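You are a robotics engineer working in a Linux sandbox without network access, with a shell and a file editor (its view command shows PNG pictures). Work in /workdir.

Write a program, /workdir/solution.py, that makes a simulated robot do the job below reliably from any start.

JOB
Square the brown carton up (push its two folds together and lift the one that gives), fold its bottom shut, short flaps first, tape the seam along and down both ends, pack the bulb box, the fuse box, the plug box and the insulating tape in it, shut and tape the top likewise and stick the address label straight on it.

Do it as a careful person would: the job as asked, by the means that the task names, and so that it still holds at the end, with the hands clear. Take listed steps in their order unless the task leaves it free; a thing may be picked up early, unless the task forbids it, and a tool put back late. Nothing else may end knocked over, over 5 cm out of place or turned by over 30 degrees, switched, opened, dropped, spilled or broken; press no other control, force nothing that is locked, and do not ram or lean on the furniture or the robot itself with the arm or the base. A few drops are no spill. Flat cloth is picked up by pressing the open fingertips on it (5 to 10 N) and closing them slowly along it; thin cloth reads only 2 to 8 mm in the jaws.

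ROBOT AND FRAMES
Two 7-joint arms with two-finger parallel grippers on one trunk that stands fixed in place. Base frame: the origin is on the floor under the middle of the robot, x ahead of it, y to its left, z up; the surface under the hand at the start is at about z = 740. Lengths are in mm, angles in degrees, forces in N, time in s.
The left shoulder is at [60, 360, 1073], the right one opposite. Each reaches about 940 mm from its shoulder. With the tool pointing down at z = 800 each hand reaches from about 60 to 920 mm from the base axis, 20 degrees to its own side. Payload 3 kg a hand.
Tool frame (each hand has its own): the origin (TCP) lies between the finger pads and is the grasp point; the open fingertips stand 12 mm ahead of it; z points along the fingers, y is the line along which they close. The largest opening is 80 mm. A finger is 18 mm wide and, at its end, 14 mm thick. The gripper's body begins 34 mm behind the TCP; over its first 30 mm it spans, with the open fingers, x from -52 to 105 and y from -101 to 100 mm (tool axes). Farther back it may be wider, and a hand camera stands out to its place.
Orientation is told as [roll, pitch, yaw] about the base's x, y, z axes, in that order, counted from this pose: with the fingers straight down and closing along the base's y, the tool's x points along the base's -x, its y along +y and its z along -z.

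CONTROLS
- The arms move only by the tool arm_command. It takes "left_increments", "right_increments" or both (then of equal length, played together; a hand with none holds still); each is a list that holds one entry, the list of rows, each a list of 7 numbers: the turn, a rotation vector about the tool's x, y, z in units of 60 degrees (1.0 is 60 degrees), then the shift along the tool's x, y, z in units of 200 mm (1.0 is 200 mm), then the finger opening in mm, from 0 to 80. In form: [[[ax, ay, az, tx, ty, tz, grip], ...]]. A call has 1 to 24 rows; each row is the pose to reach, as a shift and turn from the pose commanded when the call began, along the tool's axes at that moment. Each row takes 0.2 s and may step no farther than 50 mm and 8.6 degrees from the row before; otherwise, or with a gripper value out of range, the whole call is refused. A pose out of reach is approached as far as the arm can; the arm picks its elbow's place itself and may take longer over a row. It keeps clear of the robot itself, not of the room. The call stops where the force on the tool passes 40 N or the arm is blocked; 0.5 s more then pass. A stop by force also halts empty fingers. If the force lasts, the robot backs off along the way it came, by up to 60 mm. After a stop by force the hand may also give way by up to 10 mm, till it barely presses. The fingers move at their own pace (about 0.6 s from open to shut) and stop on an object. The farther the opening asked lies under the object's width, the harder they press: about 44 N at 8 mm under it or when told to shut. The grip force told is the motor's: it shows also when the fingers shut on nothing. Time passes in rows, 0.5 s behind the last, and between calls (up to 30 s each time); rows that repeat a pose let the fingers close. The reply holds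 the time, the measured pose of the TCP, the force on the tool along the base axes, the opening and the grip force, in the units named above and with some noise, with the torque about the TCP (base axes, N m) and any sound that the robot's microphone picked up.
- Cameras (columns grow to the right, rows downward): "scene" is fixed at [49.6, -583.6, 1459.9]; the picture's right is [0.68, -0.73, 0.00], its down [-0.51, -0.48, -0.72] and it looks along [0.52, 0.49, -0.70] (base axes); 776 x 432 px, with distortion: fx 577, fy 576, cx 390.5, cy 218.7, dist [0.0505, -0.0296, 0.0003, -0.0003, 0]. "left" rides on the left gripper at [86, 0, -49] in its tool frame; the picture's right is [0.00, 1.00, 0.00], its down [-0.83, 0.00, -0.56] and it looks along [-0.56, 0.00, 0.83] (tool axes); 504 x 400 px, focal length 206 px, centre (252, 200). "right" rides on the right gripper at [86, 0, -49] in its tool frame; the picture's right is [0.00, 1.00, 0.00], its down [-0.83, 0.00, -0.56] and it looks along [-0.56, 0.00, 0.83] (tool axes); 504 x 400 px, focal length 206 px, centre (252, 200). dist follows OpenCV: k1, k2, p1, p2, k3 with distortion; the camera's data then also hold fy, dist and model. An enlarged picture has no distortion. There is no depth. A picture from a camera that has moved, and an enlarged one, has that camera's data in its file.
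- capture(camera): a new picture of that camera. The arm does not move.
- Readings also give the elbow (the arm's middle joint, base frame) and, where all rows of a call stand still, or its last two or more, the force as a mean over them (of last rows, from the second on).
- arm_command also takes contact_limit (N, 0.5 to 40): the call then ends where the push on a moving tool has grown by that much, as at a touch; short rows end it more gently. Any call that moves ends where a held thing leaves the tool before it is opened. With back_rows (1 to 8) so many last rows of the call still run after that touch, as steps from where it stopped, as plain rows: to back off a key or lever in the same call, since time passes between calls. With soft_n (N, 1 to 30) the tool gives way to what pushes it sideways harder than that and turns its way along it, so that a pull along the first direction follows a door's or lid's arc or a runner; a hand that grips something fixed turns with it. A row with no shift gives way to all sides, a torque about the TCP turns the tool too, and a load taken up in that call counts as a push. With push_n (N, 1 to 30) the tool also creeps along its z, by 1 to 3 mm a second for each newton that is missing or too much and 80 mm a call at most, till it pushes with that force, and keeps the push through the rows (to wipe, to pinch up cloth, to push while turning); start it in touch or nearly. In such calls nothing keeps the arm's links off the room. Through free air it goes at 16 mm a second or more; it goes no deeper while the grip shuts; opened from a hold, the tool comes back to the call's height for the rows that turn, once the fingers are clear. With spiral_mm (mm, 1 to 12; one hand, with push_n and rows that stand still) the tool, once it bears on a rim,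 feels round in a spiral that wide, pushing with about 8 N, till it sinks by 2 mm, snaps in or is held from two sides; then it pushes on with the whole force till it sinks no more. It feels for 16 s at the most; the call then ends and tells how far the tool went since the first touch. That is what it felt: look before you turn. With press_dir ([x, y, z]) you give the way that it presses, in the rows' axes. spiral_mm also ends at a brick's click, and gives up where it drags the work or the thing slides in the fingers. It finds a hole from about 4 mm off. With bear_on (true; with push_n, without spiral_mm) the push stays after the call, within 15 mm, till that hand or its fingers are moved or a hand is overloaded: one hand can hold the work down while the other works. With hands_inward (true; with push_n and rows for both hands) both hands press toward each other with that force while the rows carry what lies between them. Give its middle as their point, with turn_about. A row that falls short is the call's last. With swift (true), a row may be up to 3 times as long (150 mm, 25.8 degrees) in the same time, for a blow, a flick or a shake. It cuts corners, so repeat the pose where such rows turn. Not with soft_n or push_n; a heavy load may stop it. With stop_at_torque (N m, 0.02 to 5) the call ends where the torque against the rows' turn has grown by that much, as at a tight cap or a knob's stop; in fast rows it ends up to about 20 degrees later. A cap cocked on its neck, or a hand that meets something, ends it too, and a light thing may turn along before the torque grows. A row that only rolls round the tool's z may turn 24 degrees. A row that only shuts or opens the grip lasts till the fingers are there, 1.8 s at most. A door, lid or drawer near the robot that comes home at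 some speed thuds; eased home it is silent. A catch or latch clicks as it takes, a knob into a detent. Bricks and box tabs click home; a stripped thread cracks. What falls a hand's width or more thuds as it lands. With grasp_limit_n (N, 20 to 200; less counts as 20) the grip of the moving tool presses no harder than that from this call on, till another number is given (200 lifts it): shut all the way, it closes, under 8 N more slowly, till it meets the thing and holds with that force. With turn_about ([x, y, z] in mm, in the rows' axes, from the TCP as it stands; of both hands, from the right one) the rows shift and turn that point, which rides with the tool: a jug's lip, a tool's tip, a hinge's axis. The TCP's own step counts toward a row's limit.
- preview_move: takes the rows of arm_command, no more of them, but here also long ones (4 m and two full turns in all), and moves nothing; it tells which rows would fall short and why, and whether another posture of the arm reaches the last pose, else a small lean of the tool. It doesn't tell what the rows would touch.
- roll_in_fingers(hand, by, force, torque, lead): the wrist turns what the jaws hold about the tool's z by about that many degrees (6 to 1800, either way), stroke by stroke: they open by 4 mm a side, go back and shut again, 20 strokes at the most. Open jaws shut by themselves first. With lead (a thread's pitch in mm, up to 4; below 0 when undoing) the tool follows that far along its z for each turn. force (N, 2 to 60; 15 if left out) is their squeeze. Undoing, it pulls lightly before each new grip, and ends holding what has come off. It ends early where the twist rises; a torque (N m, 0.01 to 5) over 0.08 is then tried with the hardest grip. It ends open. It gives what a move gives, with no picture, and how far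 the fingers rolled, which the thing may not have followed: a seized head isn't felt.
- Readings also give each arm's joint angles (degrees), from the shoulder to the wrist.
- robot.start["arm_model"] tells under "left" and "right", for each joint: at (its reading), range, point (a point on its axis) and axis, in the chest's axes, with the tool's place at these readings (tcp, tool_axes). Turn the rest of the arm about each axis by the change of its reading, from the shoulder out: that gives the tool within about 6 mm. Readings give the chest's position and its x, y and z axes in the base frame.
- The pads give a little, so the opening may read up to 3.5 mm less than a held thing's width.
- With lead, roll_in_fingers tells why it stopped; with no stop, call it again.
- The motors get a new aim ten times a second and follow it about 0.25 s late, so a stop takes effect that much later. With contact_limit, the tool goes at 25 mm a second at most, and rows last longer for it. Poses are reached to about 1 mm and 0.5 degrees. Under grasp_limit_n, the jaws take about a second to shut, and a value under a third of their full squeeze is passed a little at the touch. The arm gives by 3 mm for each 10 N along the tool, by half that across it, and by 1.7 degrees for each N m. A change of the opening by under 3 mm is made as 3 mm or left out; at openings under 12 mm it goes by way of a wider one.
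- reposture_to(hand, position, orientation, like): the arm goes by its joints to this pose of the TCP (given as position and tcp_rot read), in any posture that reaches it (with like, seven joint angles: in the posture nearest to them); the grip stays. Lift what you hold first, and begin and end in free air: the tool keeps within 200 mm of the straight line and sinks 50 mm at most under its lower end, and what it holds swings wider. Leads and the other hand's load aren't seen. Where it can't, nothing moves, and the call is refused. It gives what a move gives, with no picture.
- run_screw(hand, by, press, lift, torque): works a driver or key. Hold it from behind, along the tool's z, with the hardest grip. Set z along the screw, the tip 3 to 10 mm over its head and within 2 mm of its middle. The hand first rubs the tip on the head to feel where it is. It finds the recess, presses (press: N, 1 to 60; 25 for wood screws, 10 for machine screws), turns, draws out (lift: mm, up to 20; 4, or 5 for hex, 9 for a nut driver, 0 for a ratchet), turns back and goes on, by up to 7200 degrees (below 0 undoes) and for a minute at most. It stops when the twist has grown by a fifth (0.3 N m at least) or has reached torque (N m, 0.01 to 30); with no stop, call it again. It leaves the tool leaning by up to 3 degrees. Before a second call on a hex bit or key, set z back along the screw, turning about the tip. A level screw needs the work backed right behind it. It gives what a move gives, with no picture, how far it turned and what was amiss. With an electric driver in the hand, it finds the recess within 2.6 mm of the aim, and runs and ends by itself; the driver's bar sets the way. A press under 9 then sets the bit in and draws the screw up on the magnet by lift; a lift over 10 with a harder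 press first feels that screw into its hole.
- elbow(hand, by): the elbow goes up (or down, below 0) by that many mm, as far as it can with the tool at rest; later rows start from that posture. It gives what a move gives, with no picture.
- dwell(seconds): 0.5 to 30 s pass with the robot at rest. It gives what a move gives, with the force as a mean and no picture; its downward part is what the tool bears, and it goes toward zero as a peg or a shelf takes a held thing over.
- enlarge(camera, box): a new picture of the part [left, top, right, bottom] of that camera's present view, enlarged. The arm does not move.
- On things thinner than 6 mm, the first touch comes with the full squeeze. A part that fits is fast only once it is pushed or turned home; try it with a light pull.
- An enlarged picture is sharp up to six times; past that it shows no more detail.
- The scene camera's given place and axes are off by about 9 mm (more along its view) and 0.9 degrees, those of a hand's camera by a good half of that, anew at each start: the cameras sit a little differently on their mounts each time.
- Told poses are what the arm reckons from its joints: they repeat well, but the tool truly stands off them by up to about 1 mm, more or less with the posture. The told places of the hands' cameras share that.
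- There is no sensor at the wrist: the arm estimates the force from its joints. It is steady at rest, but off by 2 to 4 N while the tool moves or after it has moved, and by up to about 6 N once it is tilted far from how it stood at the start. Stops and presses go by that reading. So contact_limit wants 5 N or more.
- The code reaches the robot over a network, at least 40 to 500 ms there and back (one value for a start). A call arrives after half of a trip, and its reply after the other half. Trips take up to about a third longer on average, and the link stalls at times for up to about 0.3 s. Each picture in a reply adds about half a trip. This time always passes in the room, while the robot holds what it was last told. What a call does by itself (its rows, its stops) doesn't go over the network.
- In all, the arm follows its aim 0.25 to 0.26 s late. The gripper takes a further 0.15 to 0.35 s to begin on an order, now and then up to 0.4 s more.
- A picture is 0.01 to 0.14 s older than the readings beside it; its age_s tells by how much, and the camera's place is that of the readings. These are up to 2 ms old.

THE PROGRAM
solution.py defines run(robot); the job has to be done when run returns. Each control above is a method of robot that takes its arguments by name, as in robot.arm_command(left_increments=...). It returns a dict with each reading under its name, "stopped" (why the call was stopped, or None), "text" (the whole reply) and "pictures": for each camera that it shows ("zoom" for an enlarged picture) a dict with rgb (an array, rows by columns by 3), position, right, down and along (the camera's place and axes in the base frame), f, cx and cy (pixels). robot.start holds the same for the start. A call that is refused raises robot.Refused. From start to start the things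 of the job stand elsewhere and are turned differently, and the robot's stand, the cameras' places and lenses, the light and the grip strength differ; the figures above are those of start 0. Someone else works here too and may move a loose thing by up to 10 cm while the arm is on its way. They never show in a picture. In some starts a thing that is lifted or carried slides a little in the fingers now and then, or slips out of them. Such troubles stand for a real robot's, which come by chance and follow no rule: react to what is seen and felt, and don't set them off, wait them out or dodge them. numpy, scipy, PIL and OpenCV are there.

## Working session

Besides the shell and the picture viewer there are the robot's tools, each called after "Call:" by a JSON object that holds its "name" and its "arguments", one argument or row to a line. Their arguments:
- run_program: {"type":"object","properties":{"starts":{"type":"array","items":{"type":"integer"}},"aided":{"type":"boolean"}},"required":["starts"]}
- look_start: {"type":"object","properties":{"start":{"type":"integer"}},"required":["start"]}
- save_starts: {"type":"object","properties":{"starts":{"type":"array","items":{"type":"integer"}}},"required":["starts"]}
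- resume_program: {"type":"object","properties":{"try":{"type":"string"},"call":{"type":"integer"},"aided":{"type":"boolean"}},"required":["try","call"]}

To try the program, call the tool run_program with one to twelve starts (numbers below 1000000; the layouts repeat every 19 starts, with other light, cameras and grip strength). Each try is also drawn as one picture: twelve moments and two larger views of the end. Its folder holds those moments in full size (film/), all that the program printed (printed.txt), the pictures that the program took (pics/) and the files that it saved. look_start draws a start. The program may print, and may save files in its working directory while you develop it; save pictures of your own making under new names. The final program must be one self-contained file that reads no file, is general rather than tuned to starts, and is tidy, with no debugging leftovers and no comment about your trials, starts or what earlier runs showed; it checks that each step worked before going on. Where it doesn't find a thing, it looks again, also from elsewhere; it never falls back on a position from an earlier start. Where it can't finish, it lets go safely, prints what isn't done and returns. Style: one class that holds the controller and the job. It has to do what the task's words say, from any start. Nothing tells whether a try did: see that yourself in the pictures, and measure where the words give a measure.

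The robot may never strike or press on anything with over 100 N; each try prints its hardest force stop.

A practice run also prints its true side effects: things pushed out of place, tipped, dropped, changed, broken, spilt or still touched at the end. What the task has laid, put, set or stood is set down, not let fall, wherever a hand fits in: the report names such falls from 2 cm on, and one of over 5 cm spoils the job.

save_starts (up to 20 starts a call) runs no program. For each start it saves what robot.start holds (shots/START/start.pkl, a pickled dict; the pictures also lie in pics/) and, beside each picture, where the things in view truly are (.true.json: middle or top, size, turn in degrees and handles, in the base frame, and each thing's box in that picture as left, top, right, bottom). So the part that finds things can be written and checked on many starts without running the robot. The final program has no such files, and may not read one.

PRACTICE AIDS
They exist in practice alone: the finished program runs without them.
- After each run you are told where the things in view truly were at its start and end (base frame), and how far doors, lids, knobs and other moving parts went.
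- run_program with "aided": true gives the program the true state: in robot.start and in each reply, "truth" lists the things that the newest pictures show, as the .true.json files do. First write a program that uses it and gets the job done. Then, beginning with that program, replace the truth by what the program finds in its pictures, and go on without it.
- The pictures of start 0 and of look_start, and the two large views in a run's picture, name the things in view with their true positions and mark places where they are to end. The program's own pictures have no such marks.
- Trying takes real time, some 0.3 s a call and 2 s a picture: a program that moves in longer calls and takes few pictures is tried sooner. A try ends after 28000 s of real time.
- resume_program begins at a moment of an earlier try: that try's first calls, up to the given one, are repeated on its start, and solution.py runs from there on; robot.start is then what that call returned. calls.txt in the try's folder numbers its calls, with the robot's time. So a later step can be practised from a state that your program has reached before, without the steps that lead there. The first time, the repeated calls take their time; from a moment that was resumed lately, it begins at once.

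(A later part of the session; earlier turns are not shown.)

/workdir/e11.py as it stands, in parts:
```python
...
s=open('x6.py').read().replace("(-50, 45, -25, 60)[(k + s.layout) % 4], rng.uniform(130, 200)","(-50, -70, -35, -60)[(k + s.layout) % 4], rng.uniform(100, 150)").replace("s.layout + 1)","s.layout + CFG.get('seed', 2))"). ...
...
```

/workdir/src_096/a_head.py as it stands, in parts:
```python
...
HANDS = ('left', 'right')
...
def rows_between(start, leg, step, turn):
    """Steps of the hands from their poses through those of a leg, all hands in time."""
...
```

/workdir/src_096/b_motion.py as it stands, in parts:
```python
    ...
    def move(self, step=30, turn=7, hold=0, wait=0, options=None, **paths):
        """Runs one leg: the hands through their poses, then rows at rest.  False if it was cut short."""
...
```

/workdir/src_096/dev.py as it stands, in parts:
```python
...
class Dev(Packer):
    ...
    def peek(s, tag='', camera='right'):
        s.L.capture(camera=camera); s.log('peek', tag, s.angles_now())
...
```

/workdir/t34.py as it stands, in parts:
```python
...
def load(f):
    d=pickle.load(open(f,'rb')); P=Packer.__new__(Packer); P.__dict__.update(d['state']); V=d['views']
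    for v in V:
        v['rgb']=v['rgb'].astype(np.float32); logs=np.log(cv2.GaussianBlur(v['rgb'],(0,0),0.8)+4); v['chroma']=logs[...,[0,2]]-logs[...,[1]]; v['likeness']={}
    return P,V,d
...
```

```bash
cd /workdir && python3 lg.py 096_start79 2000 200 all | sed -n '330,470p' | cut -c1-170 | grep -n -A75 "PHASE 7"; sed -n '174,223p' src/d_job.py
```

```text
30:# PHASE 7 tipping it on end
31-# station [516 -277.3 0 ]
32-365 repostu t684 |l [486 327 1104] [-38 4 8] F[0 0 1] w80.0 g0
33-366 repostu t685 |l [534 76 1070] [-56 30 16] F[0 0 1] w80.0 g0
34-367 repostu t687 |l [468 -154 1012] [-55 55 32] F[1 1 2] w80.0 g0
35-368 repostu t689 |r [565 -310 1013] [55 55 32] F[1 0 -1] w80.0 g0
36-369 t691 |l [472 -161 922] [-55 55 32] F[0 1 2] w80.0 g0 |r [561 -304 923] [55 55 32] F[-1 1 0] w80.0 g0
37-370 t693 |l [484 -177 921] [-54 55 32] F[-6 10 1] w80.0 g1 |r [550 -288 922] [54 55 31] F[4 -8 -1] w80.0 g0
38-371 t698 |l [460 -212 907] [-54 -32 1] F[0 8 1] w80.0 g0 |r [462 -342 908] [54 -32 1] F[2 -10 1] w80.0 g0
39-372 t699 |l [461 -212 895] [-54 -35 0] F[2 9 1] w80.0 g0 |r [459 -341 896] [54 -35 0] F[1 -11 1] w80.0 g0
40-373 t700 |l [461 -212 886] [-54 -35 0] F[1 9 1] w80.0 g0 |r [459 -342 887] [54 -35 0] F[1 -11 1] w80.0 g1
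41-374 t702 |l [459 -196 886] [-55 -35 0] F[0 0 1] w80.0 g0 |r [459 -358 886] [55 -35 0] F[1 0 0] w80.0 g0
42-375 t704 |l [503 -145 1039] [-55 -5 0] F[1 0 1] w80.0 g0 |r [503 -409 1040] [55 -5 0] F[-1 -1 2] w80.0 g0
43-376 repostu t706 |l [447 -194 1035] [-41 -4 -30] F[1 1 0] w80.0 g0
44-377 repostu t708 |l [436 -190 1065] [-23 -2 -52] F[0 0 1] w80.0 g0
45-378 repostu t709 |l [486 -150 1144] [0 -1 -62] F[0 0 1] w80.0 g0
46-379 repostu t710 |r [479 -396 1076] [27 -8 30] F[0 0 0] w80.0 g0
47-380 repostu t712 |r [477 -399 1143] [0 -1 58] F[-1 0 -1] w80.0 g0
48-381 t713 |l [486 -151 1144] [0 -1 -62] F[0 -1 1] w80.0 g0 |r [477 -398 1143] [0 -1 58] F[-1 0 -1] w80.0 g0
49-# carton on end [516.5 -281.4 180.5] moved [0.5 -4.1 0.5] err [3 -3.4 -88.5] skew -3.4 [2 3 1 0] on0.65 W87/93/- F1/-/1/0 z853.0 tilt87
50-# PHASE 8 tipping it upright
51-# station [586 -253.3 0 ]
52-384 repostu t728 |l [484 -159 1078] [-25 13 -35] F[2 0 1] w80.0 g0
53-385 repostu t730 |l [512 -178 1053] [-41 34 -13] F[1 1 1] w80.0 g0
54-386 repostu t731 |l [573 -189 1062] [-55 55 1] F[0 0 0] w80.0 g0
55-387 repostu t733 |r [520 -378 1095] [33 15 16] F[1 0 1] w80.0 g0
56-388 repostu t735 |r [575 -373 1062] [55 55 0] F[1 -2 0] w80.0 g0
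57-389 t736 |l [573 -196 972] [-55 55 0] F[1 1 1] w80.0 g0 |r [575 -365 972] [55 55 1] F[3 0 -2] w80.0 g0
58-390 t738 |l [576 -216 971] [-54 55 1] F[0 18 1] w80.0 g0 |r [575 -346 972] [53 55 -1] F[3 -19 -4] w80.0 g0
59-391 t744 STOP stopped in row 24 (right hand): the force on the tool passed its limit at 50 N
60-# RETRACE
61-392 t746 |l [494 -192 941] [-54 -30 0] F[0 1 2] w80.0 g1 |r [493 -322 940] [54 -31 -1] F[1 -2 0] w80.0 g0
62-393 t751 |l [576 -217 971] [-54 55 0] F[1 18 2] w80.0 g0 |r [575 -345 973] [53 55 0] F[-1 -16 -1] w80.0 g0
63-394 t754 |l [573 -189 1062] [-55 55 0] F[0 0 0] w80.0 g0 |r [574 -372 1062] [54 55 0] F[1 0 -3] w80.0 g0
64-395 repostu t756 |l [512 -181 1059] [-41 32 -14] F[2 2 0] w80.0 g0
65-396 repostu t758 |l [485 -164 1082] [-25 12 -36] F[0 0 -1] w80.0 g0
66-397 repostu t759 |l [486 -154 1143] [0 -1 -62] F[1 0 0] w80.0 g0
67-398 repostu t760 |r [517 -381 1094] [31 17 15] F[3 2 0] w80.0 g0
68-399 repostu t762 |r [478 -402 1144] [0 -1 58] F[0 0 -1] w80.0 g0
69-400 t763 |l [486 -155 1143] [0 -1 -62] F[1 0 1] w80.0 g0 |r [478 -402 1144] [0 -1 58] F[0 -1 -1] w80.0 g0
70-# carton on end [538.2 -287.9 181.2] moved [21.6 -6.5 0.7] err [0 0 0] skew -3.0 [2 -3 -4 0] on0.57 on0.65 up0.45 W88/92/- F1/-/1/0 z853.0 tilt88
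71-# NOT OK
72-# PHASE 8 tipping it upright
73-# station [586 -253.3 0 ]
74-405 repostu t795 |l [495 -165 1078] [-25 12 -34] F[1 0 0] w80.0 g0
75-406 repostu t797 |l [530 -184 1055] [-42 34 -12] F[0 0 0] w80.0 g0
76-407 repostu t798 |l [593 -195 1062] [-55 55 1] F[1 2 1] w80.0 g0
77-408 repostu t800 |r [532 -383 1099] [31 17 14] F[2 1 0] w80.0 g0
78-409 repostu t802 |r [598 -378 1062] [55 55 1] F[0 0 -2] w80.0 g0
79-410 t803 |l [594 -203 973] [-55 55 1] F[0 0 2] w80.0 g0 |r [598 -371 972] [55 55 2] F[-1 1 0] w80.0 g0
80-411 t806 |l [597 -223 971] [-54 55 1] F[0 16 1] w80.0 g0 |r [598 -352 971] [53 55 0] F[1 -17 -1] w80.0 g0
81-412 t811 |l [496 -190 924] [-54 -32 0] F[0 13 0] w80.0 g0 |r [494 -319 927] [54 -31 0] F[-1 -16 2] w80.0 g0
82-413 t812 |l [495 -189 911] [-54 -35 0] F[0 14 1] w80.0 g1 |r [493 -317 914] [54 -35 0] F[-3 -17 1] w80.0 g0
83-414 t815 |l [469 -189 852] [-53 -36 -1] F[-1 15 6] w80.0 g1 |r [469 -317 854] [54 -35 0] F[1 -15 1] w80.0 g0
84-415 t817 |l [467 -173 854] [-55 -35 0] F[0 -1 2] w80.0 g0 |r [468 -334 853] [55 -35 0] F[-2 -1 -2] w80.0 g0
85-416 t820 |l [532 -122 1091] [-55 -5 0] F[0 0 2] w80.0 g0 |r [532 -386 1091] [55 -5 0] F[1 -2 -2] w80.0 g0
86-417 repostu t821 |l [485 -166 1098] [-30 -10 -39] F[1 0 1] w80.0 g0
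87-418 repostu t823 |l [519 -128 1119] [0 -1 -62] F[1 0 1] w80.0 g0
88-419 repostu t825 |r [508 -376 1087] [27 -9 28] F[1 -1 -1] w80.0 g0
89-420 repostu t826 |r [511 -374 1119] [0 -1 58] F[1 0 -1] w80.0 g0
90-421 t827 |l [519 -128 1119] [0 -1 -62] F[1 0 1] w80.0 g0 |r [511 -374 1118] [0 -1 58] F[1 0 -1] w80.0 g0
91-# carton upright [581.8 -256.6 -3.4] moved [-4.2 -3.4 -3.4] err [0.3 -1.1 -0.4] skew -2.3 [0 3 1 1] up0.87 W88/92/88 F1/1/1/1 z792.0 tilt90
92-# PHASE 9 spreading the flaps
93-424 repostu t829 |l [587 -152 988] [-22 0 -3] F[0 0 0] w80.0 g0
94-425 repostu t831 |r [576 -361 989] [22 0 -3] F[1 0 0] w80.0 g0
95-426 t833 |l [588 -152 895] [-22 0 -3] F[0 -1 2] w80.0 g0 |r [575 -361 895] [22 0 -3] F[1 -1 0] w80.0 g0
96-427 t837 |l [592 -83 852] [-11 0 -4] F[-3 -1 4] w80.0 g1 |r [572 -431 851] [11 0 -3] F[-2 0 7] w80.0 g0
97-428 dwell t850 {'seconds': 12} |l [592 -83 851] [-11 0 -4] F[-2 -2 4] w80.0 g1 |r [572 -431 850] [11 0 -3] F[-1 0 6] w80.0 g0
98-429 t852 |l [591 -101 986] [-20 0 -3] F[0 1 0] w80.0 g0 |r [573 -412 985] [20 0 -4] F[2 -1 1] w80.0 g0
99-430 repostu t854 |l [514 -130 1118] [0 -1 -62] F[0 -2 1] w80.0 g0
100-431 repostu t856 |r [506 -378 1118] [0 -1 58] F[0 1 -2] w80.0 g0
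101-432 t857 |l [514 -130 1117] [0 -1 -62] F[0 -1 1] w80.0 g0 |r [506 -378 1118] [0 -1 58] F[0 1 -1] w80.0 g0
102-# carton upright [581.6 -256.5 -3.2] moved [-0.2 0.2 0.2] err [0.1 -1.5 -0.2] skew -2.0 [-50 2 -50 2] up0.86 up0.59 W88/92/- F-51/1/-52/1 z792.0 tilt90
103-# PHASE 10 packing the bulb box
104-435 repostu t861 |l [562 309 1174] [7 2 -29] F[0 -1 0] w80.0 g0
105-436 repostu t864 |l [331 560 1130] [0 0 0] F[1 0 0] w80.0 g0
    def pad_pose(hand, place, level, half, lean, tilt, offset):
        """The edge of the outer finger's pad on a side wall; the offset from the middle tilts with the hand."""
        turn = yawed(place[2]) @ about(LEFT, tilt)
        point = vec(place[0], place[1], level) + turn @ (offset + SIDE[hand] * half * LEFT)
        return touching(point, turn @ leaning(hand, lean), vec(0, SIDE[hand] * 40, 12), 80)

    def standing_up(self, start, end):
        """Take the lying carton by its end walls and stand it on its far flaps."""
        low, high = MIDDLE_LEVEL['lying'], MIDDLE_LEVEL['inverted']
        grip = HALF_LENGTH - 0.5

        def pads(hand, place, level, half, tilt):
            return self.pad_pose(hand, place, level, half, 40, tilt, about(LEFT, 15) @ UP * 47)

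        swing = [(start + share * (end - start), TABLE + (low - TABLE) * cos(90 * share)
                  + (high - TABLE) * sin(90 * share) + (22 if share < 1 else 10), grip, 90 * share - 15)
                 for share in np.linspace(0, 1, 10)]
        return [both(pads, [(start, low + 100, 130, -15), (start, low, 130, -15)]),
                both(pads, [(start, low, grip, -15)], step=4, hold=2), both(pads, swing, step=20, turn=5),
                both(pads, [(end, high, grip, 75)], step=4, hold=1), both(pads, [(end, high, 126, 75)], step=5),
                both(pads, [(end, high + 150, 135, 75), (end, high + 170, 145, 55)])]

    def stand_up(self):
        start = self.frame_of(True)
        end = self.station(self.circle(140), 85, [self.short_folding('inverted'), self.standing_up(ORIGIN, ORIGIN)[3:]],
                           lambda place: self.cost_of(self.standing_up(start, place))
                           + self.way_cost(self.rectangle(120, 114), start, place))
        self.work(self.standing_up(start, end), stance='inverted', place=end - (0, 0, 90), skew=0, flaps=OPEN)
        return self.stance == 'inverted'

    def tipping(self, start, end, second):
        """Take the carton by its long walls and tip it a quarter turn toward the robot."""
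        before, after = (MIDDLE_LEVEL[stance] for stance in (('inverted', 'on end'), ('on end', 'upright'))[second])
        contact, grip, lift, rise = (((0, 0, 34), 73.5, 10, 0), ((25, 0, 95.5), 70, 15, 48.5))[second]

        def pads(hand, place, level, half, tilt):
            return self.pad_pose(hand, place, level, half, 55, tilt, about(LEFT, -55) @ contact)

        ahead = heading(end[2])
        swing = [(start + share * (end + 25 * second * ahead - start),
                  TABLE + (before - TABLE) * cos(90 * share) + (after - TABLE) * sin(90 * share) + lift + rise * share,
                  grip, 55 - 90 * share) for share in np.linspace(0, 1, 13)]
        return [both(pads, [(start, before + 90, 105, 55), (start, before, 97, 55)]),
                both(pads, [(start, before, grip, 55)], step=4, hold=2), both(pads, swing, step=20, turn=5),
                both(pads, [(end + 5 * second * ahead, after + 10 + 18 * second, grip, -35),
                            (end, after + 3.5 * second, grip, -35)], step=5, hold=1),
                both(pads, [(end, after + 3.5 * second, 94, -35)], step=5),
                both(pads, [(end - 25 * ahead, after + 35, 115, -35),
                            (end + 20 * ahead, after + 130 + 60 * second, 145, -5)])]
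```

```bash
cd /workdir && ls runs/096_start79* | head -40; grep -n "^391\b\|^390\b\|^392\b" runs/096_start79*/calls.txt | cut -c1-600; grep -n -B3 -A6 "passed its limit" runs/096_start79*/printed.txt | cut -c1-900; cat src/dev.py | head -80
```

```text
calls.txt
film
film.png
log.txt
pics
printed.txt
solution.py
state0.pkl
state1.pkl
state10.pkl
state11.pkl
state12.pkl
state13.pkl
state14.pkl
state15.pkl
state16.pkl
state17.pkl
state18.pkl
state19.pkl
state2.pkl
state20.pkl
state3.pkl
state4.pkl
state5.pkl
state6.pkl
state7.pkl
state8.pkl
state9.pkl
v074_carton.pkl
v094_carton.pkl
v112_carton.pkl
v125_carton.pkl
v138_carton.pkl
v152_carton.pkl
v157_near.pkl
v177_gun.pkl
v243_near.pkl
v250_carton.pkl
v256_tape.pkl
v260_tape.pkl
390:390 738.5 s arm_command
391:391 744.1 s arm_command
392:392 745.5 s arm_command
1:Backing off: stopped in row 24 (right hand): the force on the tool passed its limit at 50 N (the readings are from after the stop); the commanded pose is now the measured one


# ======================= development only =======================
import os, pickle, base64, time, traceback, re
np.set_printoptions(linewidth=250, suppress=True, precision=1)
class Logged:
    def __init__(s, robot):
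        s._r = robot; s.start = robot.start; s.Refused = robot.Refused; s.f = open('log.txt', 'w'); s.n = CFG.get('call', 0); s.truth = {}
        s._t(robot.start)
    def _t(s, r):
        t = r.get('truth')
        if t:
            for x in (t['things'] if isinstance(t, dict) else t): s.truth[x['name'].replace('brown carton ', '')] = dict(x, n=s.n)
    def note(s, *a): print('#', re.sub(r' +', ' ', ' '.join(map(str, a))).replace('[ ', '[').replace('. ', ' ').replace('.]', ']'), file=s.f, flush=True)
    def __getattr__(s, name):
        fn = getattr(s._r, name)
        def call(**kw):
            s.n += 1
            try: r = fn(**kw)
            except Exception as e:
                print(s.n, name, 'EXC', e, file=s.f, flush=True); raise
            s._t(r)
            hs = [h for h in HANDS if h + '_increments' in kw or kw.get('hand') == h] or (HANDS if name == 'dwell' else [])
            o = {k: v for k, v in kw.items() if 'incr' not in k and k not in ('position', 'orientation', 'like', 'hand', 'box')}
            line = f"{s.n} {name[:7]} t{r.get('time') or 0:.0f} {o or ''} {'STOP ' + r['stopped'] if r.get('stopped') else ''}"
            I = lambda v: [int(round(x)) for x in v]
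            for h in hs: line += f" |{h[0]} {I(r[h+'_position'])} {I(r[h+'_tcp_rot'])} F{I(r[h+'_force'])} T{r[h+'_torque']} w{r[h+'_gripper_width']} g{r[h+'_grip_force']:.0f} q{I(r[h+'_joint angles'])}".replace(', ', ' ')
            extra = [l for l in r['text'].split('\n') if l and not l.startswith(('time', 'left_', 'right_', 'chest', 'left joints', 'right joints', 'truth', 'stops so far'))]
            if extra and name not in ('capture', 'enlarge'): line += ' >>' + ' / '.join(extra)[:300]
            print(line, file=s.f, flush=True)
            return r
        return call
STATE = ('aim', 'loads', 'mounts', 'things', 'places', 'desk', 'stance', 'skew', 'flaps', 'lens', 'chains', 'layout', 'lies', 'packed')
class Dev(Packer):
    def __init__(s, robot):
        s.L = Logged(robot); s.log = s.L.note; s.saved = []
        if 'state' in CFG:
            st = pickle.loads(base64.b64decode(CFG['state'])); s.chain_of = lambda start, h: st['chains'][h]
            s.L.start = dict(CFG['start'], pictures=st['lens'])
            Packer.__init__(s, s.L); s.__dict__.update(st); s.packed = set(s.packed)
            if 'label' in s.things: s.note('label', s.places['label'])
        else:
            Packer.__init__(s, s.L); s.layout = None
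    def true_place(s, name):
        t = s.L.truth.get({'tape gun': 'red tape gun', 'label': 'address label', 'leaflet': 'carton leaflet', 'carton': 'brown carton'}.get(name, name))
        if not t: return None
        c, yaw = vec(*t['centre']), t['yaw']
        if name == 'tape gun': c = c - 55 * heading(yaw) - 18 * cos(t.get('tilt', 0)) * heading(yaw + 90)
        if name == 'label': yaw += 90
        if name == 'leaflet': yaw += 90; c = c - 96 * heading(yaw)
        if name == 'carton':
            b = s.L.truth.get('back wall')
            if not b or b['n'] != t['n']: return None
            c = (c + b['centre']) / 2
        return vec(c[0], c[1], yaw)
    def error(s, name):
        t = s.true_place(name)
        if t is None: return vec(0, 0, 0)
        e = s.places[name] - t; e[2] = wrap(e[2], 180) * (name != 'insulating tape'); return e
    def angles_now(s):
        T = {k: v for k, v in s.L.truth.items() if v['n'] >= s.L.n - 1 and 'now' in v}
        side = 'bottom' if s.stance == 'inverted' else 'top'
        g = lambda k: '%.0f' % T[k]['now'] if k in T else '-'
        c = s.L.truth.get('brown carton', {})
        return 'W' + '/'.join(g(k + ' wall') for k in ('left', 'back', 'right')) + ' F' + '/'.join(g(f'{k} {side} flap') for k in ('front', 'right', 'back', 'left')) + f" z{c.get('centre', [0] * 3)[2]} tilt{c.get('tilt')}"
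    def peek(s, tag='', camera='right'):
        s.L.capture(camera=camera); s.log('peek', tag, s.angles_now())
    def look(s, hand, *a, **k):
        v = Packer.look(s, hand, *a, **k); v['n'] = s.L.n; return v
    def keep(s, tag, views, **extra):
        pickle.dump(dict(extra, views=[{k: (x.astype(np.uint8) if k == 'rgb' else x) for k, x in v.items() if k not in ('chroma', 'likeness')} for v in views],
                         state={k: getattr(s, k) for k in STATE}, truth=s.L.truth), open(f'v{s.L.n:03d}_{tag}.pkl', 'wb'))
    def survey(s):
        Packer.survey(s)
        t = s.L.truth.get('red tape gun')
        if t: s.layout = min(GUNS, key=lambda k: np.abs(vec(*GUNS[k]) - t['centre'][:2]).sum())
        s.log('survey layout', s.layout, 'desk', s.desk, *[f'{n}{s.error(n)}' for n in s.places if np.abs(s.error(n)).max() > 2.5])
        return True
    def measure_carton(s, views, *a, **g):
        s.keep('carton', views, args=a, guess=g); r = Packer.measure_carton(s, views, *a, **g); s.q.append('%s%.2f' % (g['stance'][:2], r[0])); return r
```

```bash
cd /workdir && grep -E "^(389|390|391|392|393|410|411|412|413|414) " runs/096_start79*/log.txt | cut -c1-700; cat src/b_motion.py
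```

```text
389 arm_com t736   |l [573 -196 972] [-55 55 0] F[1 1 1] T[-0.27 -0.19 -0.06] w80.0 g0 q[48 48 -21 79 90 84 27] |r [575 -365 972] [55 55 1] F[3 0 -2] T[-0.29 0.15 0.11] w80.0 g0 q[-14 33 -5 97 44 110 2]
390 arm_com t738   |l [576 -216 971] [-54 55 1] F[0 18 1] T[-0.12 -0.15 -0.69] w80.0 g0 q[48 51 -20 73 89 84 30] |r [575 -346 972] [53 55 -1] F[3 -19 -4] T[-0.72 -0.02 0.42] w80.0 g0 q[-12 32 -4 98 44 108 3]
391 arm_com t744  STOP stopped in row 24 (right hand): the force on the tool passed its limit at 50 N (the readings are from after the stop); the commanded pose is now the measured one |l [494 -192 940] [-54 -30 1] F[0 1 4] T[-0.2 -0.12 0.13] w80.0 g1 q[76 29 -26 110 131 27 -77] |r [494 -322 939] [54 -31 -1] F[1 -3 2] T[-0.29 -0.14 0.38] w80.0 g0 q[-10 -1 -4 150 79 61 -90] >>stopped in row 24 (right hand): the force on the tool passed its limit at 50 N (the readings are from after the stop); the commanded pose is now the measured one
392 arm_com t746   |l [494 -192 941] [-54 -30 0] F[0 1 2] T[-0.19 -0.19 0.11] w80.0 g1 q[76 29 -26 110 131 27 -77] |r [493 -322 940] [54 -31 -1] F[1 -2 0] T[-0.45 -0.07 0.2] w80.0 g0 q[-10 -1 -3 150 79 61 -90]
393 arm_com t751   |l [576 -217 971] [-54 55 0] F[1 18 2] T[0.27 -0.2 -0.75] w80.0 g0 q[47 51 -18 72 87 83 30] |r [575 -345 973] [53 55 0] F[-1 -16 -1] T[-0.91 -0.17 0.26] w80.0 g0 q[-12 32 -4 98 44 108 3]
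410 arm_com t803   |l [594 -203 973] [-55 55 1] F[0 0 2] T[-0.15 -0.09 -0.12] w80.0 g0 q[46 52 -20 72 89 84 30] |r [598 -371 972] [55 55 2] F[-1 1 0] T[-0.5 -0.13 -0.1] w80.0 g0 q[-13 38 -5 90 44 113 3]
411 arm_com t806   |l [597 -223 971] [-54 55 1] F[0 16 1] T[0.02 -0.23 -0.63] w80.0 g0 q[46 55 -19 65 88 84 33] |r [598 -352 971] [53 55 0] F[1 -17 -1] T[-0.88 -0.21 0.35] w80.0 g0 q[-12 36 -4 91 44 111 4]
412 arm_com t811   |l [496 -190 924] [-54 -32 0] F[0 13 0] T[0.44 0.02 0.45] w80.0 g0 q[76 31 -26 109 133 28 -80] |r [494 -319 927] [54 -31 0] F[-1 -16 2] T[-0.96 -0.2 -0.2] w80.0 g0 q[-9 1 -3 150 81 60 -93]
413 arm_com t812   |l [495 -189 911] [-54 -35 0] F[0 14 1] T[0.36 -0.13 0.47] w80.0 g1 q[77 33 -27 110 139 29 -88] |r [493 -317 914] [54 -35 0] F[-3 -17 1] T[-0.98 -0.24 -0.19] w80.0 g0 q[-9 2 -3 151 86 59 -100]
414 arm_com t815   |l [469 -189 852] [-53 -36 -1] F[-1 15 6] T[0.56 -0.32 -0.04] w80.0 g1 q[78 38 -26 111 149 34 -96] |r [469 -317 854] [54 -35 0] F[1 -15 1] T[-1.05 -0.26 -0.21] w80.0 g0 q[-10 11 -3 152 91 60 -111]
    def __init__(self, robot):
        self.robot = robot
        self.now = robot.start
        self.rng = np.random.default_rng(1)
        self.chains = {hand: self.chain_of(robot.start, hand) for hand in HANDS}
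        self.aim = {hand: (*self.pose(hand), min(self.opening(hand), 80)) for hand in HANDS}
        self.trail = []
        self.loads = {hand: NO_LOAD for hand in HANDS}
        self.held = None
        self.mounts = {hand: np.zeros(6) for hand in HANDS}
        self.lens = {hand: {key: robot.start['pictures'][hand][key] for key in ('f', 'cx', 'cy')} for hand in HANDS}
        self.things = {}
        self.places = {}
        self.lies = {name: ways_to_lie(name)[0] for name in (*GOODS, 'tape gun')}
        self.desk = None
        self.stance, self.skew, self.flaps = 'lying', 88.0, np.zeros(4)
        self.seat, self.gun_home = GUN_SEAT, None
        self.strokes = self.strokes_seen = self.rips = 0
        self.packed, self.jumbled, self.packing_side = set(), False, 1
        self.missed, self.label_taken = [], False

    # ------------------------------------------------------------------ moving

    def pose(self, hand):
        turn = Rotation.from_euler('xyz', self.now[hand + '_tcp_rot'], degrees=True)
        return vec(*self.now[hand + '_position']), turn.as_matrix() @ FINGERS_DOWN

    def angles(self, hand):
        return vec(*self.now[hand + '_joint angles'])

    def opening(self, hand):
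        return self.now[hand + '_gripper_width']

    def move(self, step=30, turn=7, hold=0, wait=0, options=None, **paths):
        """Runs one leg: the hands through their poses, then rows at rest.  False if it was cut short."""
        paths = rows_between(self.aim, paths, step, turn)
        rows = [dict(self.aim, **dict(zip(paths, poses))) for poses in zip(*paths.values())]
        rows += rows[-1:] * hold
        for first in range(0, len(rows), 24):
            batch = rows[first:first + 24]
            increments = {hand + '_increments': [[increment(self.aim[hand], row[hand]) for row in batch]]
                          for hand in paths}
            self.now = self.robot.arm_command(**increments, **(options or {}))
            self.rips += len(re.findall(r'\brip\b', self.now['text']))
            if self.now['stopped'] or 'out of reach' in self.now['text']:
                last = np.argmin([sum(np.linalg.norm(row[hand][0] - self.pose(hand)[0]) for hand in paths)
                                  for row in batch])
                self.trail += [self.aim] + batch[:last]
                self.aim = dict(self.aim, **{hand: (*self.pose(hand), batch[last][hand][2]) for hand in paths})
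                return False
            self.trail += [self.aim] + batch[:-1]
            self.aim = batch[-1]
        if wait:
            self.now = self.robot.dwell(seconds=wait)
        return True

    def play(self, legs):
        """Runs the legs.  If the last of several is out of reach, each hand goes as far as it can."""
        for leg in legs:
            if self.move(**leg):
                continue
            if self.now['stopped'] or leg is legs[0] or leg is not legs[-1]:
                raise RuntimeError(self.now['stopped'] or 'a pose is out of reach')
            for hand in leg.keys() & HANDS:
                if not self.move(**{hand: leg[hand]}):
                    self.move(**{hand: [shifted(self.aim[hand], 80 * UP)]})

    def grip(self, hand, opening, **options):
        self.play([{hand: [shifted(self.aim[hand], 0, opening)], 'hold': 4, 'options': options}])

    def lower(self, hand, pose, limit, step=8):
        """Moves to a pose unless something is in the way.  The joints' friction can feign a touch, so one counts
        only if it is felt again at the same spot."""
        for again in range(5):
            before = self.aim[hand][0]
            if self.move(step=step, hold=2, options={'contact_limit': limit + 3 * bool(again)}, **{hand: [pose]}):
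                return True
            if again and np.linalg.norm(self.aim[hand][0] - before) < 4:
                break
            step = 3
        return False

    def feel(self, hand, poses, felt):
        """Steps through the poses till felt(change of the force, change of the opening).  Gives that pose's number."""
        force, opening = vec(*self.now[hand + '_force']), self.opening(hand)
        for number, pose in enumerate(poses):
            self.play([{hand: [pose], 'step': 3, 'hold': 2}])
            if felt(self.now[hand + '_force'] - force, self.opening(hand) - opening):
                return number
        raise RuntimeError('the hand feels nothing where it should')

    def retrace(self):
        """Takes the hands back along the way they came since they were staged."""
        for _, rows in itertools.groupby(self.trail[::-1], lambda row: [row[hand][2] for hand in HANDS]):
            rows = list(rows)
            self.move(hold=3, **{hand: [shifted(self.aim[hand], 0, rows[0][hand][2])] for hand in HANDS})
            if not self.move(**{hand: [row[hand] for row in rows] for hand in HANDS}):
                self.rise()
                break
        self.trail = []

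    def rise(self):
        """Takes the hands a little off the carton and straight up."""
        for hand in HANDS[::-1]:
            pose = self.aim[hand]
            if (pose[0][2] + hand_spheres(80)[:, :3] @ pose[1][2]).min() < 1040:
                away = 15 * unit((pose[0] - self.places['carton']) * (1, 1, 0))
                self.move(step=10, **{hand: [shifted(pose, away), shifted(pose, away + 150 * UP)]})
        self.trail = []

    def reposture(self, hand, angles, pose=None):
        position, axes = pose[:2] if pose else (part[0] for part in self.forward(hand, angles[None])[:2])
        turn = roll_pitch_yaw(axes @ FINGERS_DOWN)
        self.now = self.robot.reposture_to(hand=hand, position=position.tolist(), orientation=turn.tolist(),
                                           like=angles.tolist())
        reached = self.pose(hand) if self.now['stopped'] else (position, axes)
        self.aim = dict(self.aim, **{hand: (*reached, self.aim[hand][2])})
        self.trail = []
        if self.now['stopped']:
            raise RuntimeError(self.now['stopped'])

    def stage(self, legs, but=('carton',)):
        """Brings the hands to the first poses of the legs, in postures from which they can run them,
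        clear of all things but the named ones.  An idle hand is parked."""
        postures = {}
        if legs:
            (cost,), (postures,) = self.rate(legs, [ORIGIN], 150, True, but)
            if cost >= NO_GO:
                raise RuntimeError('no posture of the arms fits')
        firsts = {hand: next((leg[hand][0] for leg in legs if hand in leg), PARKED[hand]) for hand in HANDS}
        goals = {hand: postures[hand] if hand in postures else self.parked(hand) for hand in HANDS}
        for attempt in range(4):
            try:
                for hand, route in self.routes(goals, attempt):
                    for angles in route:
                        last = np.allclose(angles, goals[hand])
                        if np.abs(angles - self.angles(hand)).max() > 4 or (last and hand in postures):
                            self.reposture(hand, angles, firsts[hand] if last else None)
                return
            except self.robot.Refused:
                continue
        raise RuntimeError('no free way for the arms')

    def routes(self, goals, caution):
        """Routes for both arms, one after the other; with caution, by way of a parked arm and of detours."""
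        start = {hand: self.angles(hand) for hand in HANDS}

        def gap(hand, angles, other):
            return self.gap_between(self.arm_spheres(hand, angles), self.arm_spheres(HANDS[hand == 'left'], other))

        needed = min(60, gap('left', goals['left'], goals['right']) - 5)
        plans = [[(first, start[first], goals[first], start[second]),
                  (second, start[second], goals[second], goals[first])]
                 for first, second in (HANDS, HANDS[::-1]) if not caution]
        for first, second in (HANDS, HANDS[::-1])[::-1 if caution % 2 else 1]:
            aside = self.parked(first)
            plans.append([(first, start[first], aside, start[second]), (second, start[second], goals[second], aside),
                          (first, aside, goals[first], goals[second])])
        for plan in plans:
            if all(gap(hand, goal, other) > needed for hand, _, goal, other in plan):
                routes = [(move[0], self.route(*move, caution > 1)) for move in plan]
                if all(route for _, route in routes):
                    return routes
        raise RuntimeError('no free way for the arms')

    def perform(self, legs, but=('carton',)):
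        self.stage(legs, but)
        self.play(legs)

    # ------------------------------------------------------------------ planning

    @staticmethod
    def chain_of(start, hand):
        model, chest, origin = start['arm_model'][hand], np.array(start['chest axes']), vec(*start['chest position'])
        axes = np.array([unit(axis @ chest) for axis in np.array(model['axis'])])
        crosses = np.array([np.cross(np.eye(3), axis) for axis in axes])
        return {'at': vec(*model['at']), 'axes': axes, 'points': origin + np.array(model['point']) @ chest,
                'crosses': crosses, 'squares': crosses @ crosses, 'range': np.array(model['range']).T,
                'tcp': origin + vec(*model['tcp']) @ chest, 'tool': (np.array(model['tool_axes']) @ chest).T}

    def forward(self, hand, angles):
        """For many postures: the tool's position and axes, and each joint's axis and a point on it."""
        chain = self.chains[hand]
        change = (angles - chain['at'])[..., None, None]
        turns = np.eye(3) + sin(change) * chain['crosses'] + (1 - cos(change)) * chain['squares']
        turn, shift = np.tile(np.eye(3), (len(angles), 1, 1)), 0
        axes, points = [], []
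        for i in range(7):
            axes.append(turn @ chain['axes'][i])
            points.append(turn @ chain['points'][i] + shift)
            turn = turn @ turns[:, i]
            shift = points[-1] - turn @ chain['points'][i]
        return turn @ chain['tcp'] + shift, turn @ chain['tool'], np.stack(axes, 1), np.stack(points, 1)

    def toward(self, hand, angles, positions, frames):
        """One least-change step of many postures toward their poses, and how far off they were."""
        tcp, tool, axes, points = self.forward(hand, angles)
        turn = frames @ tool.transpose(0, 2, 1)
        swing = (turn[:, [2, 0, 1], [1, 2, 0]] - turn[:, [1, 2, 0], [2, 0, 1]]) / 2
        size = np.linalg.norm(swing, axis=1, keepdims=True) + 1e-9
        swing *= np.arctan2(size, (np.trace(turn, axis1=1, axis2=2)[:, None] - 1) / 2) / size
        error = np.hstack([(positions - tcp) / 300, swing])
        slopes = np.concatenate([np.cross(axes, tcp[:, None] - points) / 300, axes], 2)
        change = (slopes @ np.linalg.solve(slopes.transpose(0, 2, 1) @ slopes + 1e-4 * np.eye(6), error[..., None]))
        change = np.degrees(change[..., 0])
        change /= np.maximum(np.abs(change).max(1, keepdims=True) / 30, 1)
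        return angles + change, 300 * np.linalg.norm(error, axis=1)

    def arm_spheres(self, hand, angles):
        """Centres and radii of spheres that fill the arm from its base out, the hand and its load."""
        tcp, tool, axes, joints = self.forward(hand, angles.reshape(-1, 7))
        shoulder, bend, elbow, wrist = (joints[:, i] for i in (0, 2, 3, 5))
        links = [shoulder - 240 * UP, shoulder - 120 * UP, shoulder - 76 * axes[:, 1], shoulder + 76 * axes[:, 1],
                 (shoulder + bend) / 2, bend, elbow - 50 * axes[:, 3], elbow + 50 * axes[:, 3]]
        links += [wrist + share * (elbow - wrist) for share in (0.65, 0.3, 0)]
        links += [wrist + 0.15 * (elbow - wrist) + 75 * axes[:, 5], wrist + 82 * axes[:, 5]]
        spheres = np.vstack([hand_spheres(60), self.loads[hand]])
        centres = np.concatenate([np.stack(links, 1), tcp[:, None] + spheres[:, :3] @ tool.transpose(0, 2, 1)], 1)
        radii = np.r_[72, 72, 72, 72, 70, 70, 60, 60, 60, 58, 64, 50, 50, spheres[:, 3]]
        return centres.reshape(angles.shape[:-1] + (-1, 3)), radii

    @staticmethod
    def part_of(spheres, part):
        return spheres[0][..., part, :], spheres[1][part]

    def own_gap(self, spheres):
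        return np.minimum(self.gap_between(self.part_of(spheres, UPPER_ARM), self.part_of(spheres, WRIST_AND_HAND)),
                          self.gap_between(self.part_of(spheres, WRIST), TRUNK))

    @staticmethod
    def gap_between(one, other):
        """Least gap between two sets of spheres, each (centres, radii)."""
        squares = ((one[0] ** 2).sum(-1)[..., None] + (other[0] ** 2).sum(-1)[..., None, :]
                   - 2 * one[0] @ np.swapaxes(other[0], -1, -2))
        return (np.sqrt(np.maximum(squares, 0)) - one[1][:, None] - other[1]).min((-1, -2))

    def obstacles(self, *but):
        return [part for name, solids in self.things.items() if name not in but for part in solids]

    def postures_for(self, hand, positions, frames, tries, but):
        """Postures from which the arm follows each of many paths.  Gives for each its path's number,
        its cost, and the joint angles on the way."""
        low, high = self.chains[hand]['range']
        seeds = EASY_POSTURE + POSTURE_SPREAD * np.random.default_rng(2).normal(size=(tries, 7))
        seeds[:2] = self.angles(hand), EASY_POSTURE
        owners = np.repeat(np.arange(positions.shape[1]), tries)
        angles = np.tile(seeds, (positions.shape[1], 1))
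        for _ in range(16):
            angles, off = self.toward(hand, np.clip(angles, low + 8, high - 8), positions[0, owners], frames[0, owners])
        found = np.flatnonzero(off < 2)
        found = found[np.unique(np.column_stack([owners, angles // 12])[found], axis=0, return_index=True)[1]]
        owners, way, worst = owners[found], [angles[found]], np.zeros(len(found))
        for position, frame in zip(positions[1:], frames[1:]):
            angles, _ = self.toward(hand, way[-1], position[owners], frame[owners])
            angles, off = self.toward(hand, angles, position[owners], frame[owners])
            way.append(angles)
            worst = np.maximum(worst, off)
        way = np.array(way)
        costs = (penalty(np.minimum(way - low - vec(0, 0, 0, 12, 0, 0, 0), high - way).min((0, 2)), 18, 2)
                 + penalty(np.abs(np.diff(way, axis=0, prepend=way[:1])).max((0, 2)), 20, 40) + NO_GO * (worst > 20)
                 + 0.3 * (((way - EASY_POSTURE) / POSTURE_SPREAD) ** 2).mean(0).sum(1))
        fit = costs < NO_GO
        owners, costs, way = owners[fit], costs[fit], way[:, fit]
        if len(owners):
            spheres = self.arm_spheres(hand, way[::2])
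            centres, radii = self.part_of(spheres, FOREARM)
            room = np.minimum(gaps(centres, self.obstacles(*but)), centres[..., 2] - TABLE) - radii
            costs += penalty(room.min((0, 2)), 45, 5) + penalty(self.own_gap(spheres).min(0), 55, 12)
        return owners, costs, way

    def rate(self, legs, places, tries=16, from_here=False, but=('carton',)):
        """What it costs to run the legs at each of the places, and the best postures to begin from."""
        if len(places) > 40:
            parts = [self.rate(legs, places[i:i + 40], tries, from_here, but) for i in range(0, len(places), 40)]
            return np.concatenate([costs for costs, _ in parts]), [start for _, starts in parts for start in starts]
        rows = {hand: [next(leg[hand][0] for leg in legs if hand in leg)]
                for hand in HANDS if any(hand in leg for leg in legs)}
        for leg in legs:
            start = {hand: path[-1] for hand, path in rows.items()}
            steps = rows_between(start, {hand: leg.get(hand, [start[hand]]) for hand in rows}, 15, 4)
            count = len(next(iter(steps.values())))
            for i in range(count):
                apart = max(max(np.linalg.norm(steps[hand][i][0] - path[-1][0]) / 45,
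                                angle_between(steps[hand][i][1], path[-1][1]) / 10) for hand, path in rows.items())
                if apart > (1 if i < count - 1 else 0.2):
                    for hand, path in rows.items():
                        path.append(steps[hand][i])
        turns = np.array([yawed(place[2]) for place in places])
        costs, paths = np.zeros(len(places)), {}
        for hand, path in rows.items():
            positions = np.array([turns @ pose[0] for pose in path]) + np.asarray(places) * (1, 1, 0)
            paths[hand] = positions, np.array([turns @ pose[1] for pose in path])
            room = np.inf
            for position, frame, pose in zip(*paths[hand], path):
                spheres = np.vstack([hand_spheres(pose[2]), self.loads[hand]])
                centres = position[:, None] + spheres[:, :3] @ frame.transpose(0, 2, 1)
                room = np.minimum(room, (gaps(centres, self.obstacles(*but)) - spheres[:, 3]).min(1))
            costs += penalty(room, 25, 1)
        if len(rows) == 2:
            spheres = hand_spheres(80)
            left, right = (np.array([p + spheres[:, :3] @ a.T for p, a, _ in rows[hand]]) for hand in HANDS)
            costs += penalty(self.gap_between((left, spheres[:, 3]), (right, spheres[:, 3])).min(), 20, 0)
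        clear = np.flatnonzero(costs < NO_GO)
        best = [None] * len(places)
        if not len(clear):
            return costs, best
        choices = {hand: self.postures_for(hand, positions[:, clear], frames[:, clear], tries, but)
                   for hand, (positions, frames) in paths.items()}
        for number, index in enumerate(clear):
            options = {}
            for hand, (owners, cost, way) in choices.items():
                mine = np.flatnonzero(owners == number)
                cost = cost[mine] + from_here * 0.01 * np.abs(way[0, mine] - self.angles(hand)).max(1)
                order = cost.argsort()[:12 if from_here else 4]
                options[hand] = cost[order], way[:, mine[order]]
            if min(len(cost) for cost, _ in options.values()) == 0:
                costs[index] += 3 * NO_GO
                continue
            total = next(iter(options.values()))[0]
            if len(options) == 2:
                left = self.arm_spheres('left', options['left'][1][::2, :, None])
                right = self.arm_spheres('right', options['right'][1][::2, None])
                gap = np.minimum(self.gap_between(self.part_of(left, ARM), right),
                                 self.gap_between(left, self.part_of(right, ARM))).min(0)
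                total = options['left'][0][:, None] + options['right'][0] + penalty(gap, 90, 35)
            picks = np.unravel_index(total.argmin(), total.shape)
            costs[index] += total.min()
            best[index] = {hand: options[hand][1][0, pick] for hand, pick in zip(options, picks)}
        return costs, best

    def parked(self, hand):
        angles = EASY_POSTURE[None]
        for _ in range(12):
            angles, _ = self.toward(hand, angles, PARKED[hand][0][None], PARKED[hand][1][None])
        return angles[0]

    def route(self, hand, start, goal, other, detour):
        """Postures, a short way apart, that lead to the goal clear of everything; None if there are none."""
        other = self.arm_spheres(HANDS[hand == 'left'], other)
        low, high = self.chains[hand]['range']

        def room(angles):
            spheres = self.arm_spheres(hand, angles)
            centres, radii = self.part_of(spheres, np.s_[FOREARM.start:])
            free = np.minimum(gaps(centres, self.obstacles()), centres[..., 2] - TABLE - 20) - radii
            return np.stack([free.min(-1), self.own_gap(spheres) - 15, self.gap_between(spheres, other) - 25], -1)

        needed = np.minimum(room(np.array([start, goal])).min(0) - 3, 35)
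        vias = ((start + goal) / 2)[None]
        for spread in (0, 15, 30, 45)[detour:]:
            if spread:
                middles = np.where(self.rng.random((120, 1)) < 0.7, (start + goal) / 2, self.parked(hand))
                vias = np.clip(middles + spread * self.rng.normal(size=(120, 7)), low + 12, high - 12)
            shares = np.linspace(0, 1, 14)[:, None, None]
            ways = np.concatenate([start + shares * (vias - start), vias + shares * (goal - vias)])
            lengths = np.linalg.norm(vias - start, axis=1) + np.linalg.norm(goal - vias, axis=1)
            lengths[(room(ways) < needed).any((0, 2))] = np.inf
            if np.isfinite(lengths.min()):
                stops = [start, vias[lengths.argmin()], goal] if spread else [start, goal]
                stride = 25 if len(self.loads[hand]) else 45
                return [angles for one, two in zip(stops, stops[1:])
                        for angles in np.linspace(one, two, int(np.abs(two - one).max() / stride) + 2)[1:]]
        return None
```

```bash
cd /workdir && sed -n '80,148p' src/dev.py; cat x10.py | head -30; python3 - <<'E'
import pickle
n,st=pickle.load(open([d for d in __import__('glob').glob('runs/096_start79*')][0]+'/state8.pkl','rb'))
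print(n, st['chains']['right']['range'], st['places'], st['stance'])
E
```

```text
        s.keep('carton', views, args=a, guess=g); r = Packer.measure_carton(s, views, *a, **g); s.q.append('%s%.2f' % (g['stance'][:2], r[0])); return r
    def see_carton(s, *o):
        s.q = []; before = (o[0] if o else {}).get('place', s.places['carton'])
        try: Packer.see_carton(s, *o)
        finally: s.log('carton', s.stance, s.places['carton'], 'moved', s.places['carton'] - before, 'err', s.error('carton'), 'skew %.1f' % s.skew, s.flaps.round(), *s.q, s.angles_now())
    def locate(s, views, *a, **k):
        r = Packer.locate(s, views, *a, **k); s.quality = r[0]; s.best_q = max(r[0], getattr(s, 'best_q', 0) * (views is getattr(s, 'last_views', None))); s.last_views = views; return r
    def find_near(s, hand, name, *a, **k):
        b = s.places[name]; r = Packer.find_near(s, hand, name, *a, **k); s.log('near', name, r, s.places[name] - b, s.places[name], 'err', s.error(name), 'q%.2f' % s.quality)
        s.keep('near', s.last_views, name=name)
        return r
    def find_again(s, name):
        s.log('again', name)
        try: Packer.find_again(s, name)
        finally: s.keep('again', getattr(s, 'last_views', []), name=name); s.log('again', name, s.places[name], s.lies.get(name), 'tilt', s.L.truth.get('red tape gun' if name == 'tape gun' else name, {}).get('tilt'), 'q%.2f' % getattr(s, 'best_q', 0), 'err', s.error(name), 'packed' * (name in s.packed))
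    def find_inside(s, views, name):
        s.keep('inside', views, name=name); r = Packer.find_inside(s, views, name); t = s.L.truth.get(name)
        s.log('inside', name, r, (vec(*t['centre']) - s.places['carton'] * (1, 1, 0)) @ yawed(s.places['carton'][2]) if t else '', t and t['n'] == s.L.n); return r
    def keeping(s, tag, fn, *a, **extra):
        look = s.look
        def keep(*b):
            v = look(*b); s.keep(tag, [v], **extra); return v
        s.look = keep
        try: return fn(s, *a)
        finally: del s.look
    def see_gun(s):
        r = s.keeping('gun', Packer.see_gun, pose=s.pose('right'), seat=s.seat)
        t = s.L.truth.get('red tape gun'); p, a = s.pose('right'); tr = None
        if t and t['n'] == s.L.n:
            c, h = (vec(*t['centre']) - p) @ a, (vec(*t['handles'][0]) - p) @ a
            piv = np.degrees(np.arctan2(c[2] - h[2], h[0] - c[0])); o = c - about(LEFT, piv) @ vec(-55, 18, 0); tr = vec(o[0], o[2], piv)
        s.log('gun', r, s.seat, 'true', tr, 'g%.0f' % s.now['right_grip_force']); return r
    def tape_seen(s, end):
        r = s.keeping('tape', Packer.tape_seen, end, end=end); s.log('tape', end, r[0], r[1]); return r
    def label_seen(s):
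        r = s.keeping('label', Packer.label_seen); t = s.true_place('label'); f = s.frame_of(False)
        s.log('label', r, 'true', None if t is None else (t - f) @ yawed(f[2]), s.L.truth.get('address label', {}).get('centre')); return r
    def press_tail(s, *a):
        n = s.rips; r = Packer.press_tail(s, *a); s.log('tail pry', r, 'rips', s.rips - n, 'w', s.opening('right')); return r
    def feel(s, hand, *a):
        r = Packer.feel(s, hand, *a); s.log('felt', r, 'w', s.opening(hand)); return r
    def station(s, *a, **k):
        p = Packer.station(s, *a, **k); s.log('station', p); return p
    def right_gun(s): s.log('RIGHT', s.lies['tape gun']); Packer.right_gun(s)
    def retrace(s): s.log('RETRACE'); Packer.retrace(s)
    def let_go(s):
        s.log('LETGO', s.held and s.held[:2])
        try: Packer.let_go(s)
        except Exception as e: s.log('FAIL', repr(e)[:150], '/'.join(f'{f.name}:{f.lineno}' for f in traceback.extract_tb(e.__traceback__)[1:])); raise
    def steps(s):
        def wrapped(i, name, step):
            def go():
                if not os.path.exists(f'state{i}.pkl'):
                    pickle.dump((s.L.n, {k: v for k, v in s.__dict__.items() if k not in ('robot', 'L', 'log', 'now', 'saved', 'chain_of', 'last_views', 'trail') and not callable(v)}), open(f'state{i}.pkl', 'wb'))
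                s.log('PHASE', i, name)
                try: r = step()
                except Exception as e:
                    s.log('FAIL', repr(e)[:150], '/'.join(f'{f.name}:{f.lineno}' for f in traceback.extract_tb(e.__traceback__)[1:])); raise
                if not r: s.log('NOT OK')
                return r
            return name, go
        a, b = CFG.get('first', 0), CFG.get('last', 99)
        return [wrapped(i, *x) if i <= b else wrapped(i, x[0], lambda: True) for i, x in enumerate(Packer.steps(s)) if a <= i <= b + 1]
def run(robot):
    if 'many' in CFG:
        r = CFG['start'] = dict(robot.start, **robot.dwell(seconds=0.5))
        CFG.update(min(CFG['many'], key=lambda c: np.abs(np.r_[r['left_position'], r['right_position']] - c['key']).sum())); CFG['call'] += 1
    try: globals().get('Exp', Dev)(robot).run()
    except Exception as e: print('CRASH', repr(e)[:200], '/'.join(f'{f.name}:{f.lineno}' for f in traceback.extract_tb(e.__traceback__)[-3:]))
class Exp(Dev):
    def lay_label(s):
        hand, flip = min(itertools.product(HANDS, (1, -1)), key=lambda way: (
            s.rate(s.label_taking(*way), [s.places['label']], 60, but=['label'])[0][0]
            + min(s.rate(s.label_laying(*way), [s.frame_of(False)], 60)[0][0], 60)))
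        laying = s.doable(s.label_laying(hand, flip), False); f = s.frame_of(False); other = HANDS[hand == 'left']
        def tell(tag):
            s.L.enlarge(camera=other, box=[150, 120, 354, 280]); t = s.L.truth.get('address label'); p, a = s.pose(hand)
            s.log(tag, s.L.n - t['n'], 'tip', (p + 12 * a[:, 2] - f * (1, 1, 0) - s.top() * UP) @ yawed(f[2]), 'label', (vec(*t['centre']) - f * (1, 1, 0)) @ yawed(f[2]), 'yaw', '%.1f' % (t['yaw'] + 90 - f[2]), 'tilt', t.get('tilt'), 'carton', s.error('carton'), 'F', vec(*s.now[hand + '_force']) @ yawed(f[2]))
        legs = at_place(s.label_taking(hand, flip), s.places['label']); s.perform(legs, ('label', 'carton'))
        s.label_taken = True; s.loads[hand] = np.array([(0, -flip * 30, 45, 55)])
        s.stage(laying)
        s.face(f * (1, 1, 0) + 860 * UP, (240, 300), f[2] + vec(90, 110, 130) * SIDE[hand], (20, 30, 45), [other], **{hand: [s.aim[hand]]})
        s.stage([dict(leg, **{other: [s.aim[other]]}) for leg in laying]); tell('staged')
        for leg in laying[:3]: s.play([leg]); tell('lay')
        for leg in laying[3:]:
            rows = rows_between(s.aim, {hand: leg[hand]}, leg['step'], 7)[hand]
            for i in range(0, len(rows), 3): s.play([{hand: rows[i:i + 3], 'step': leg['step'] + 0.1}]); tell('off')
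        s.empty(hand)
383 [[-164.  -99. -164.    6. -164.  -33. -209.]
 [ 164.   99.  164.  174.  164.  179.  119.]] {'leaflet': array([ 8.02145156e+02, -2.05282726e+02, -3.56637588e-02]), 'tape gun': array([ 508.40675914, -557.42379303,    9.83451989]), 'carton': array([ 516.54207648, -281.41154476,  180.51642401]), 'label': array([6.56845761e+02, 1.24179146e+02, 4.25361423e-01]), 'bulb box': array([385.2766938 ,  40.47524787, -68.87139424]), 'fuse box': array([396.62767302, 189.35218887, -19.41993945]), 'plug box': array([569.58976824, 161.40711057, -91.74929644]), 'insulating tape': array([552.17660594,  31.48574981,   1.77887164])} on end
```

```bash
cd /workdir && cat > x11.py <<'E'
class Exp(Dev):
    def play(s, legs):
        for leg in legs:
            if len(leg.get('left', [])) == 13:
                rows = rows_between(s.aim, {h: leg[h] for h in HANDS}, leg['step'], leg['turn'])
                n = len(rows['left']); s.log('rows', n)
                for a, b in [(0, 16)] + [(i, i + 1) for i in range(16, n)]:
                    ok = s.move(step=25, turn=6, **{h: rows[h][a:b] for h in HANDS})
                    s.log(a, b, ok, rows['left'][b - 1][0], rows['right'][b - 1][0])
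                    if b in (20, 24): s.peek('swing', 'scene')
                    if not ok: raise SystemExit
            else: Dev.play(s, [leg])
E
python3 mk.py from=096_start79:8 n=1 exp=x11.py; ls runs | tail -12
```

```text
096_start79 call 383
095_start74
095_start75
096_start78
096_start79
096_start80
096_start82
096_start84
096_start86
096_start88
096_start90
096_start91
096_start92
```

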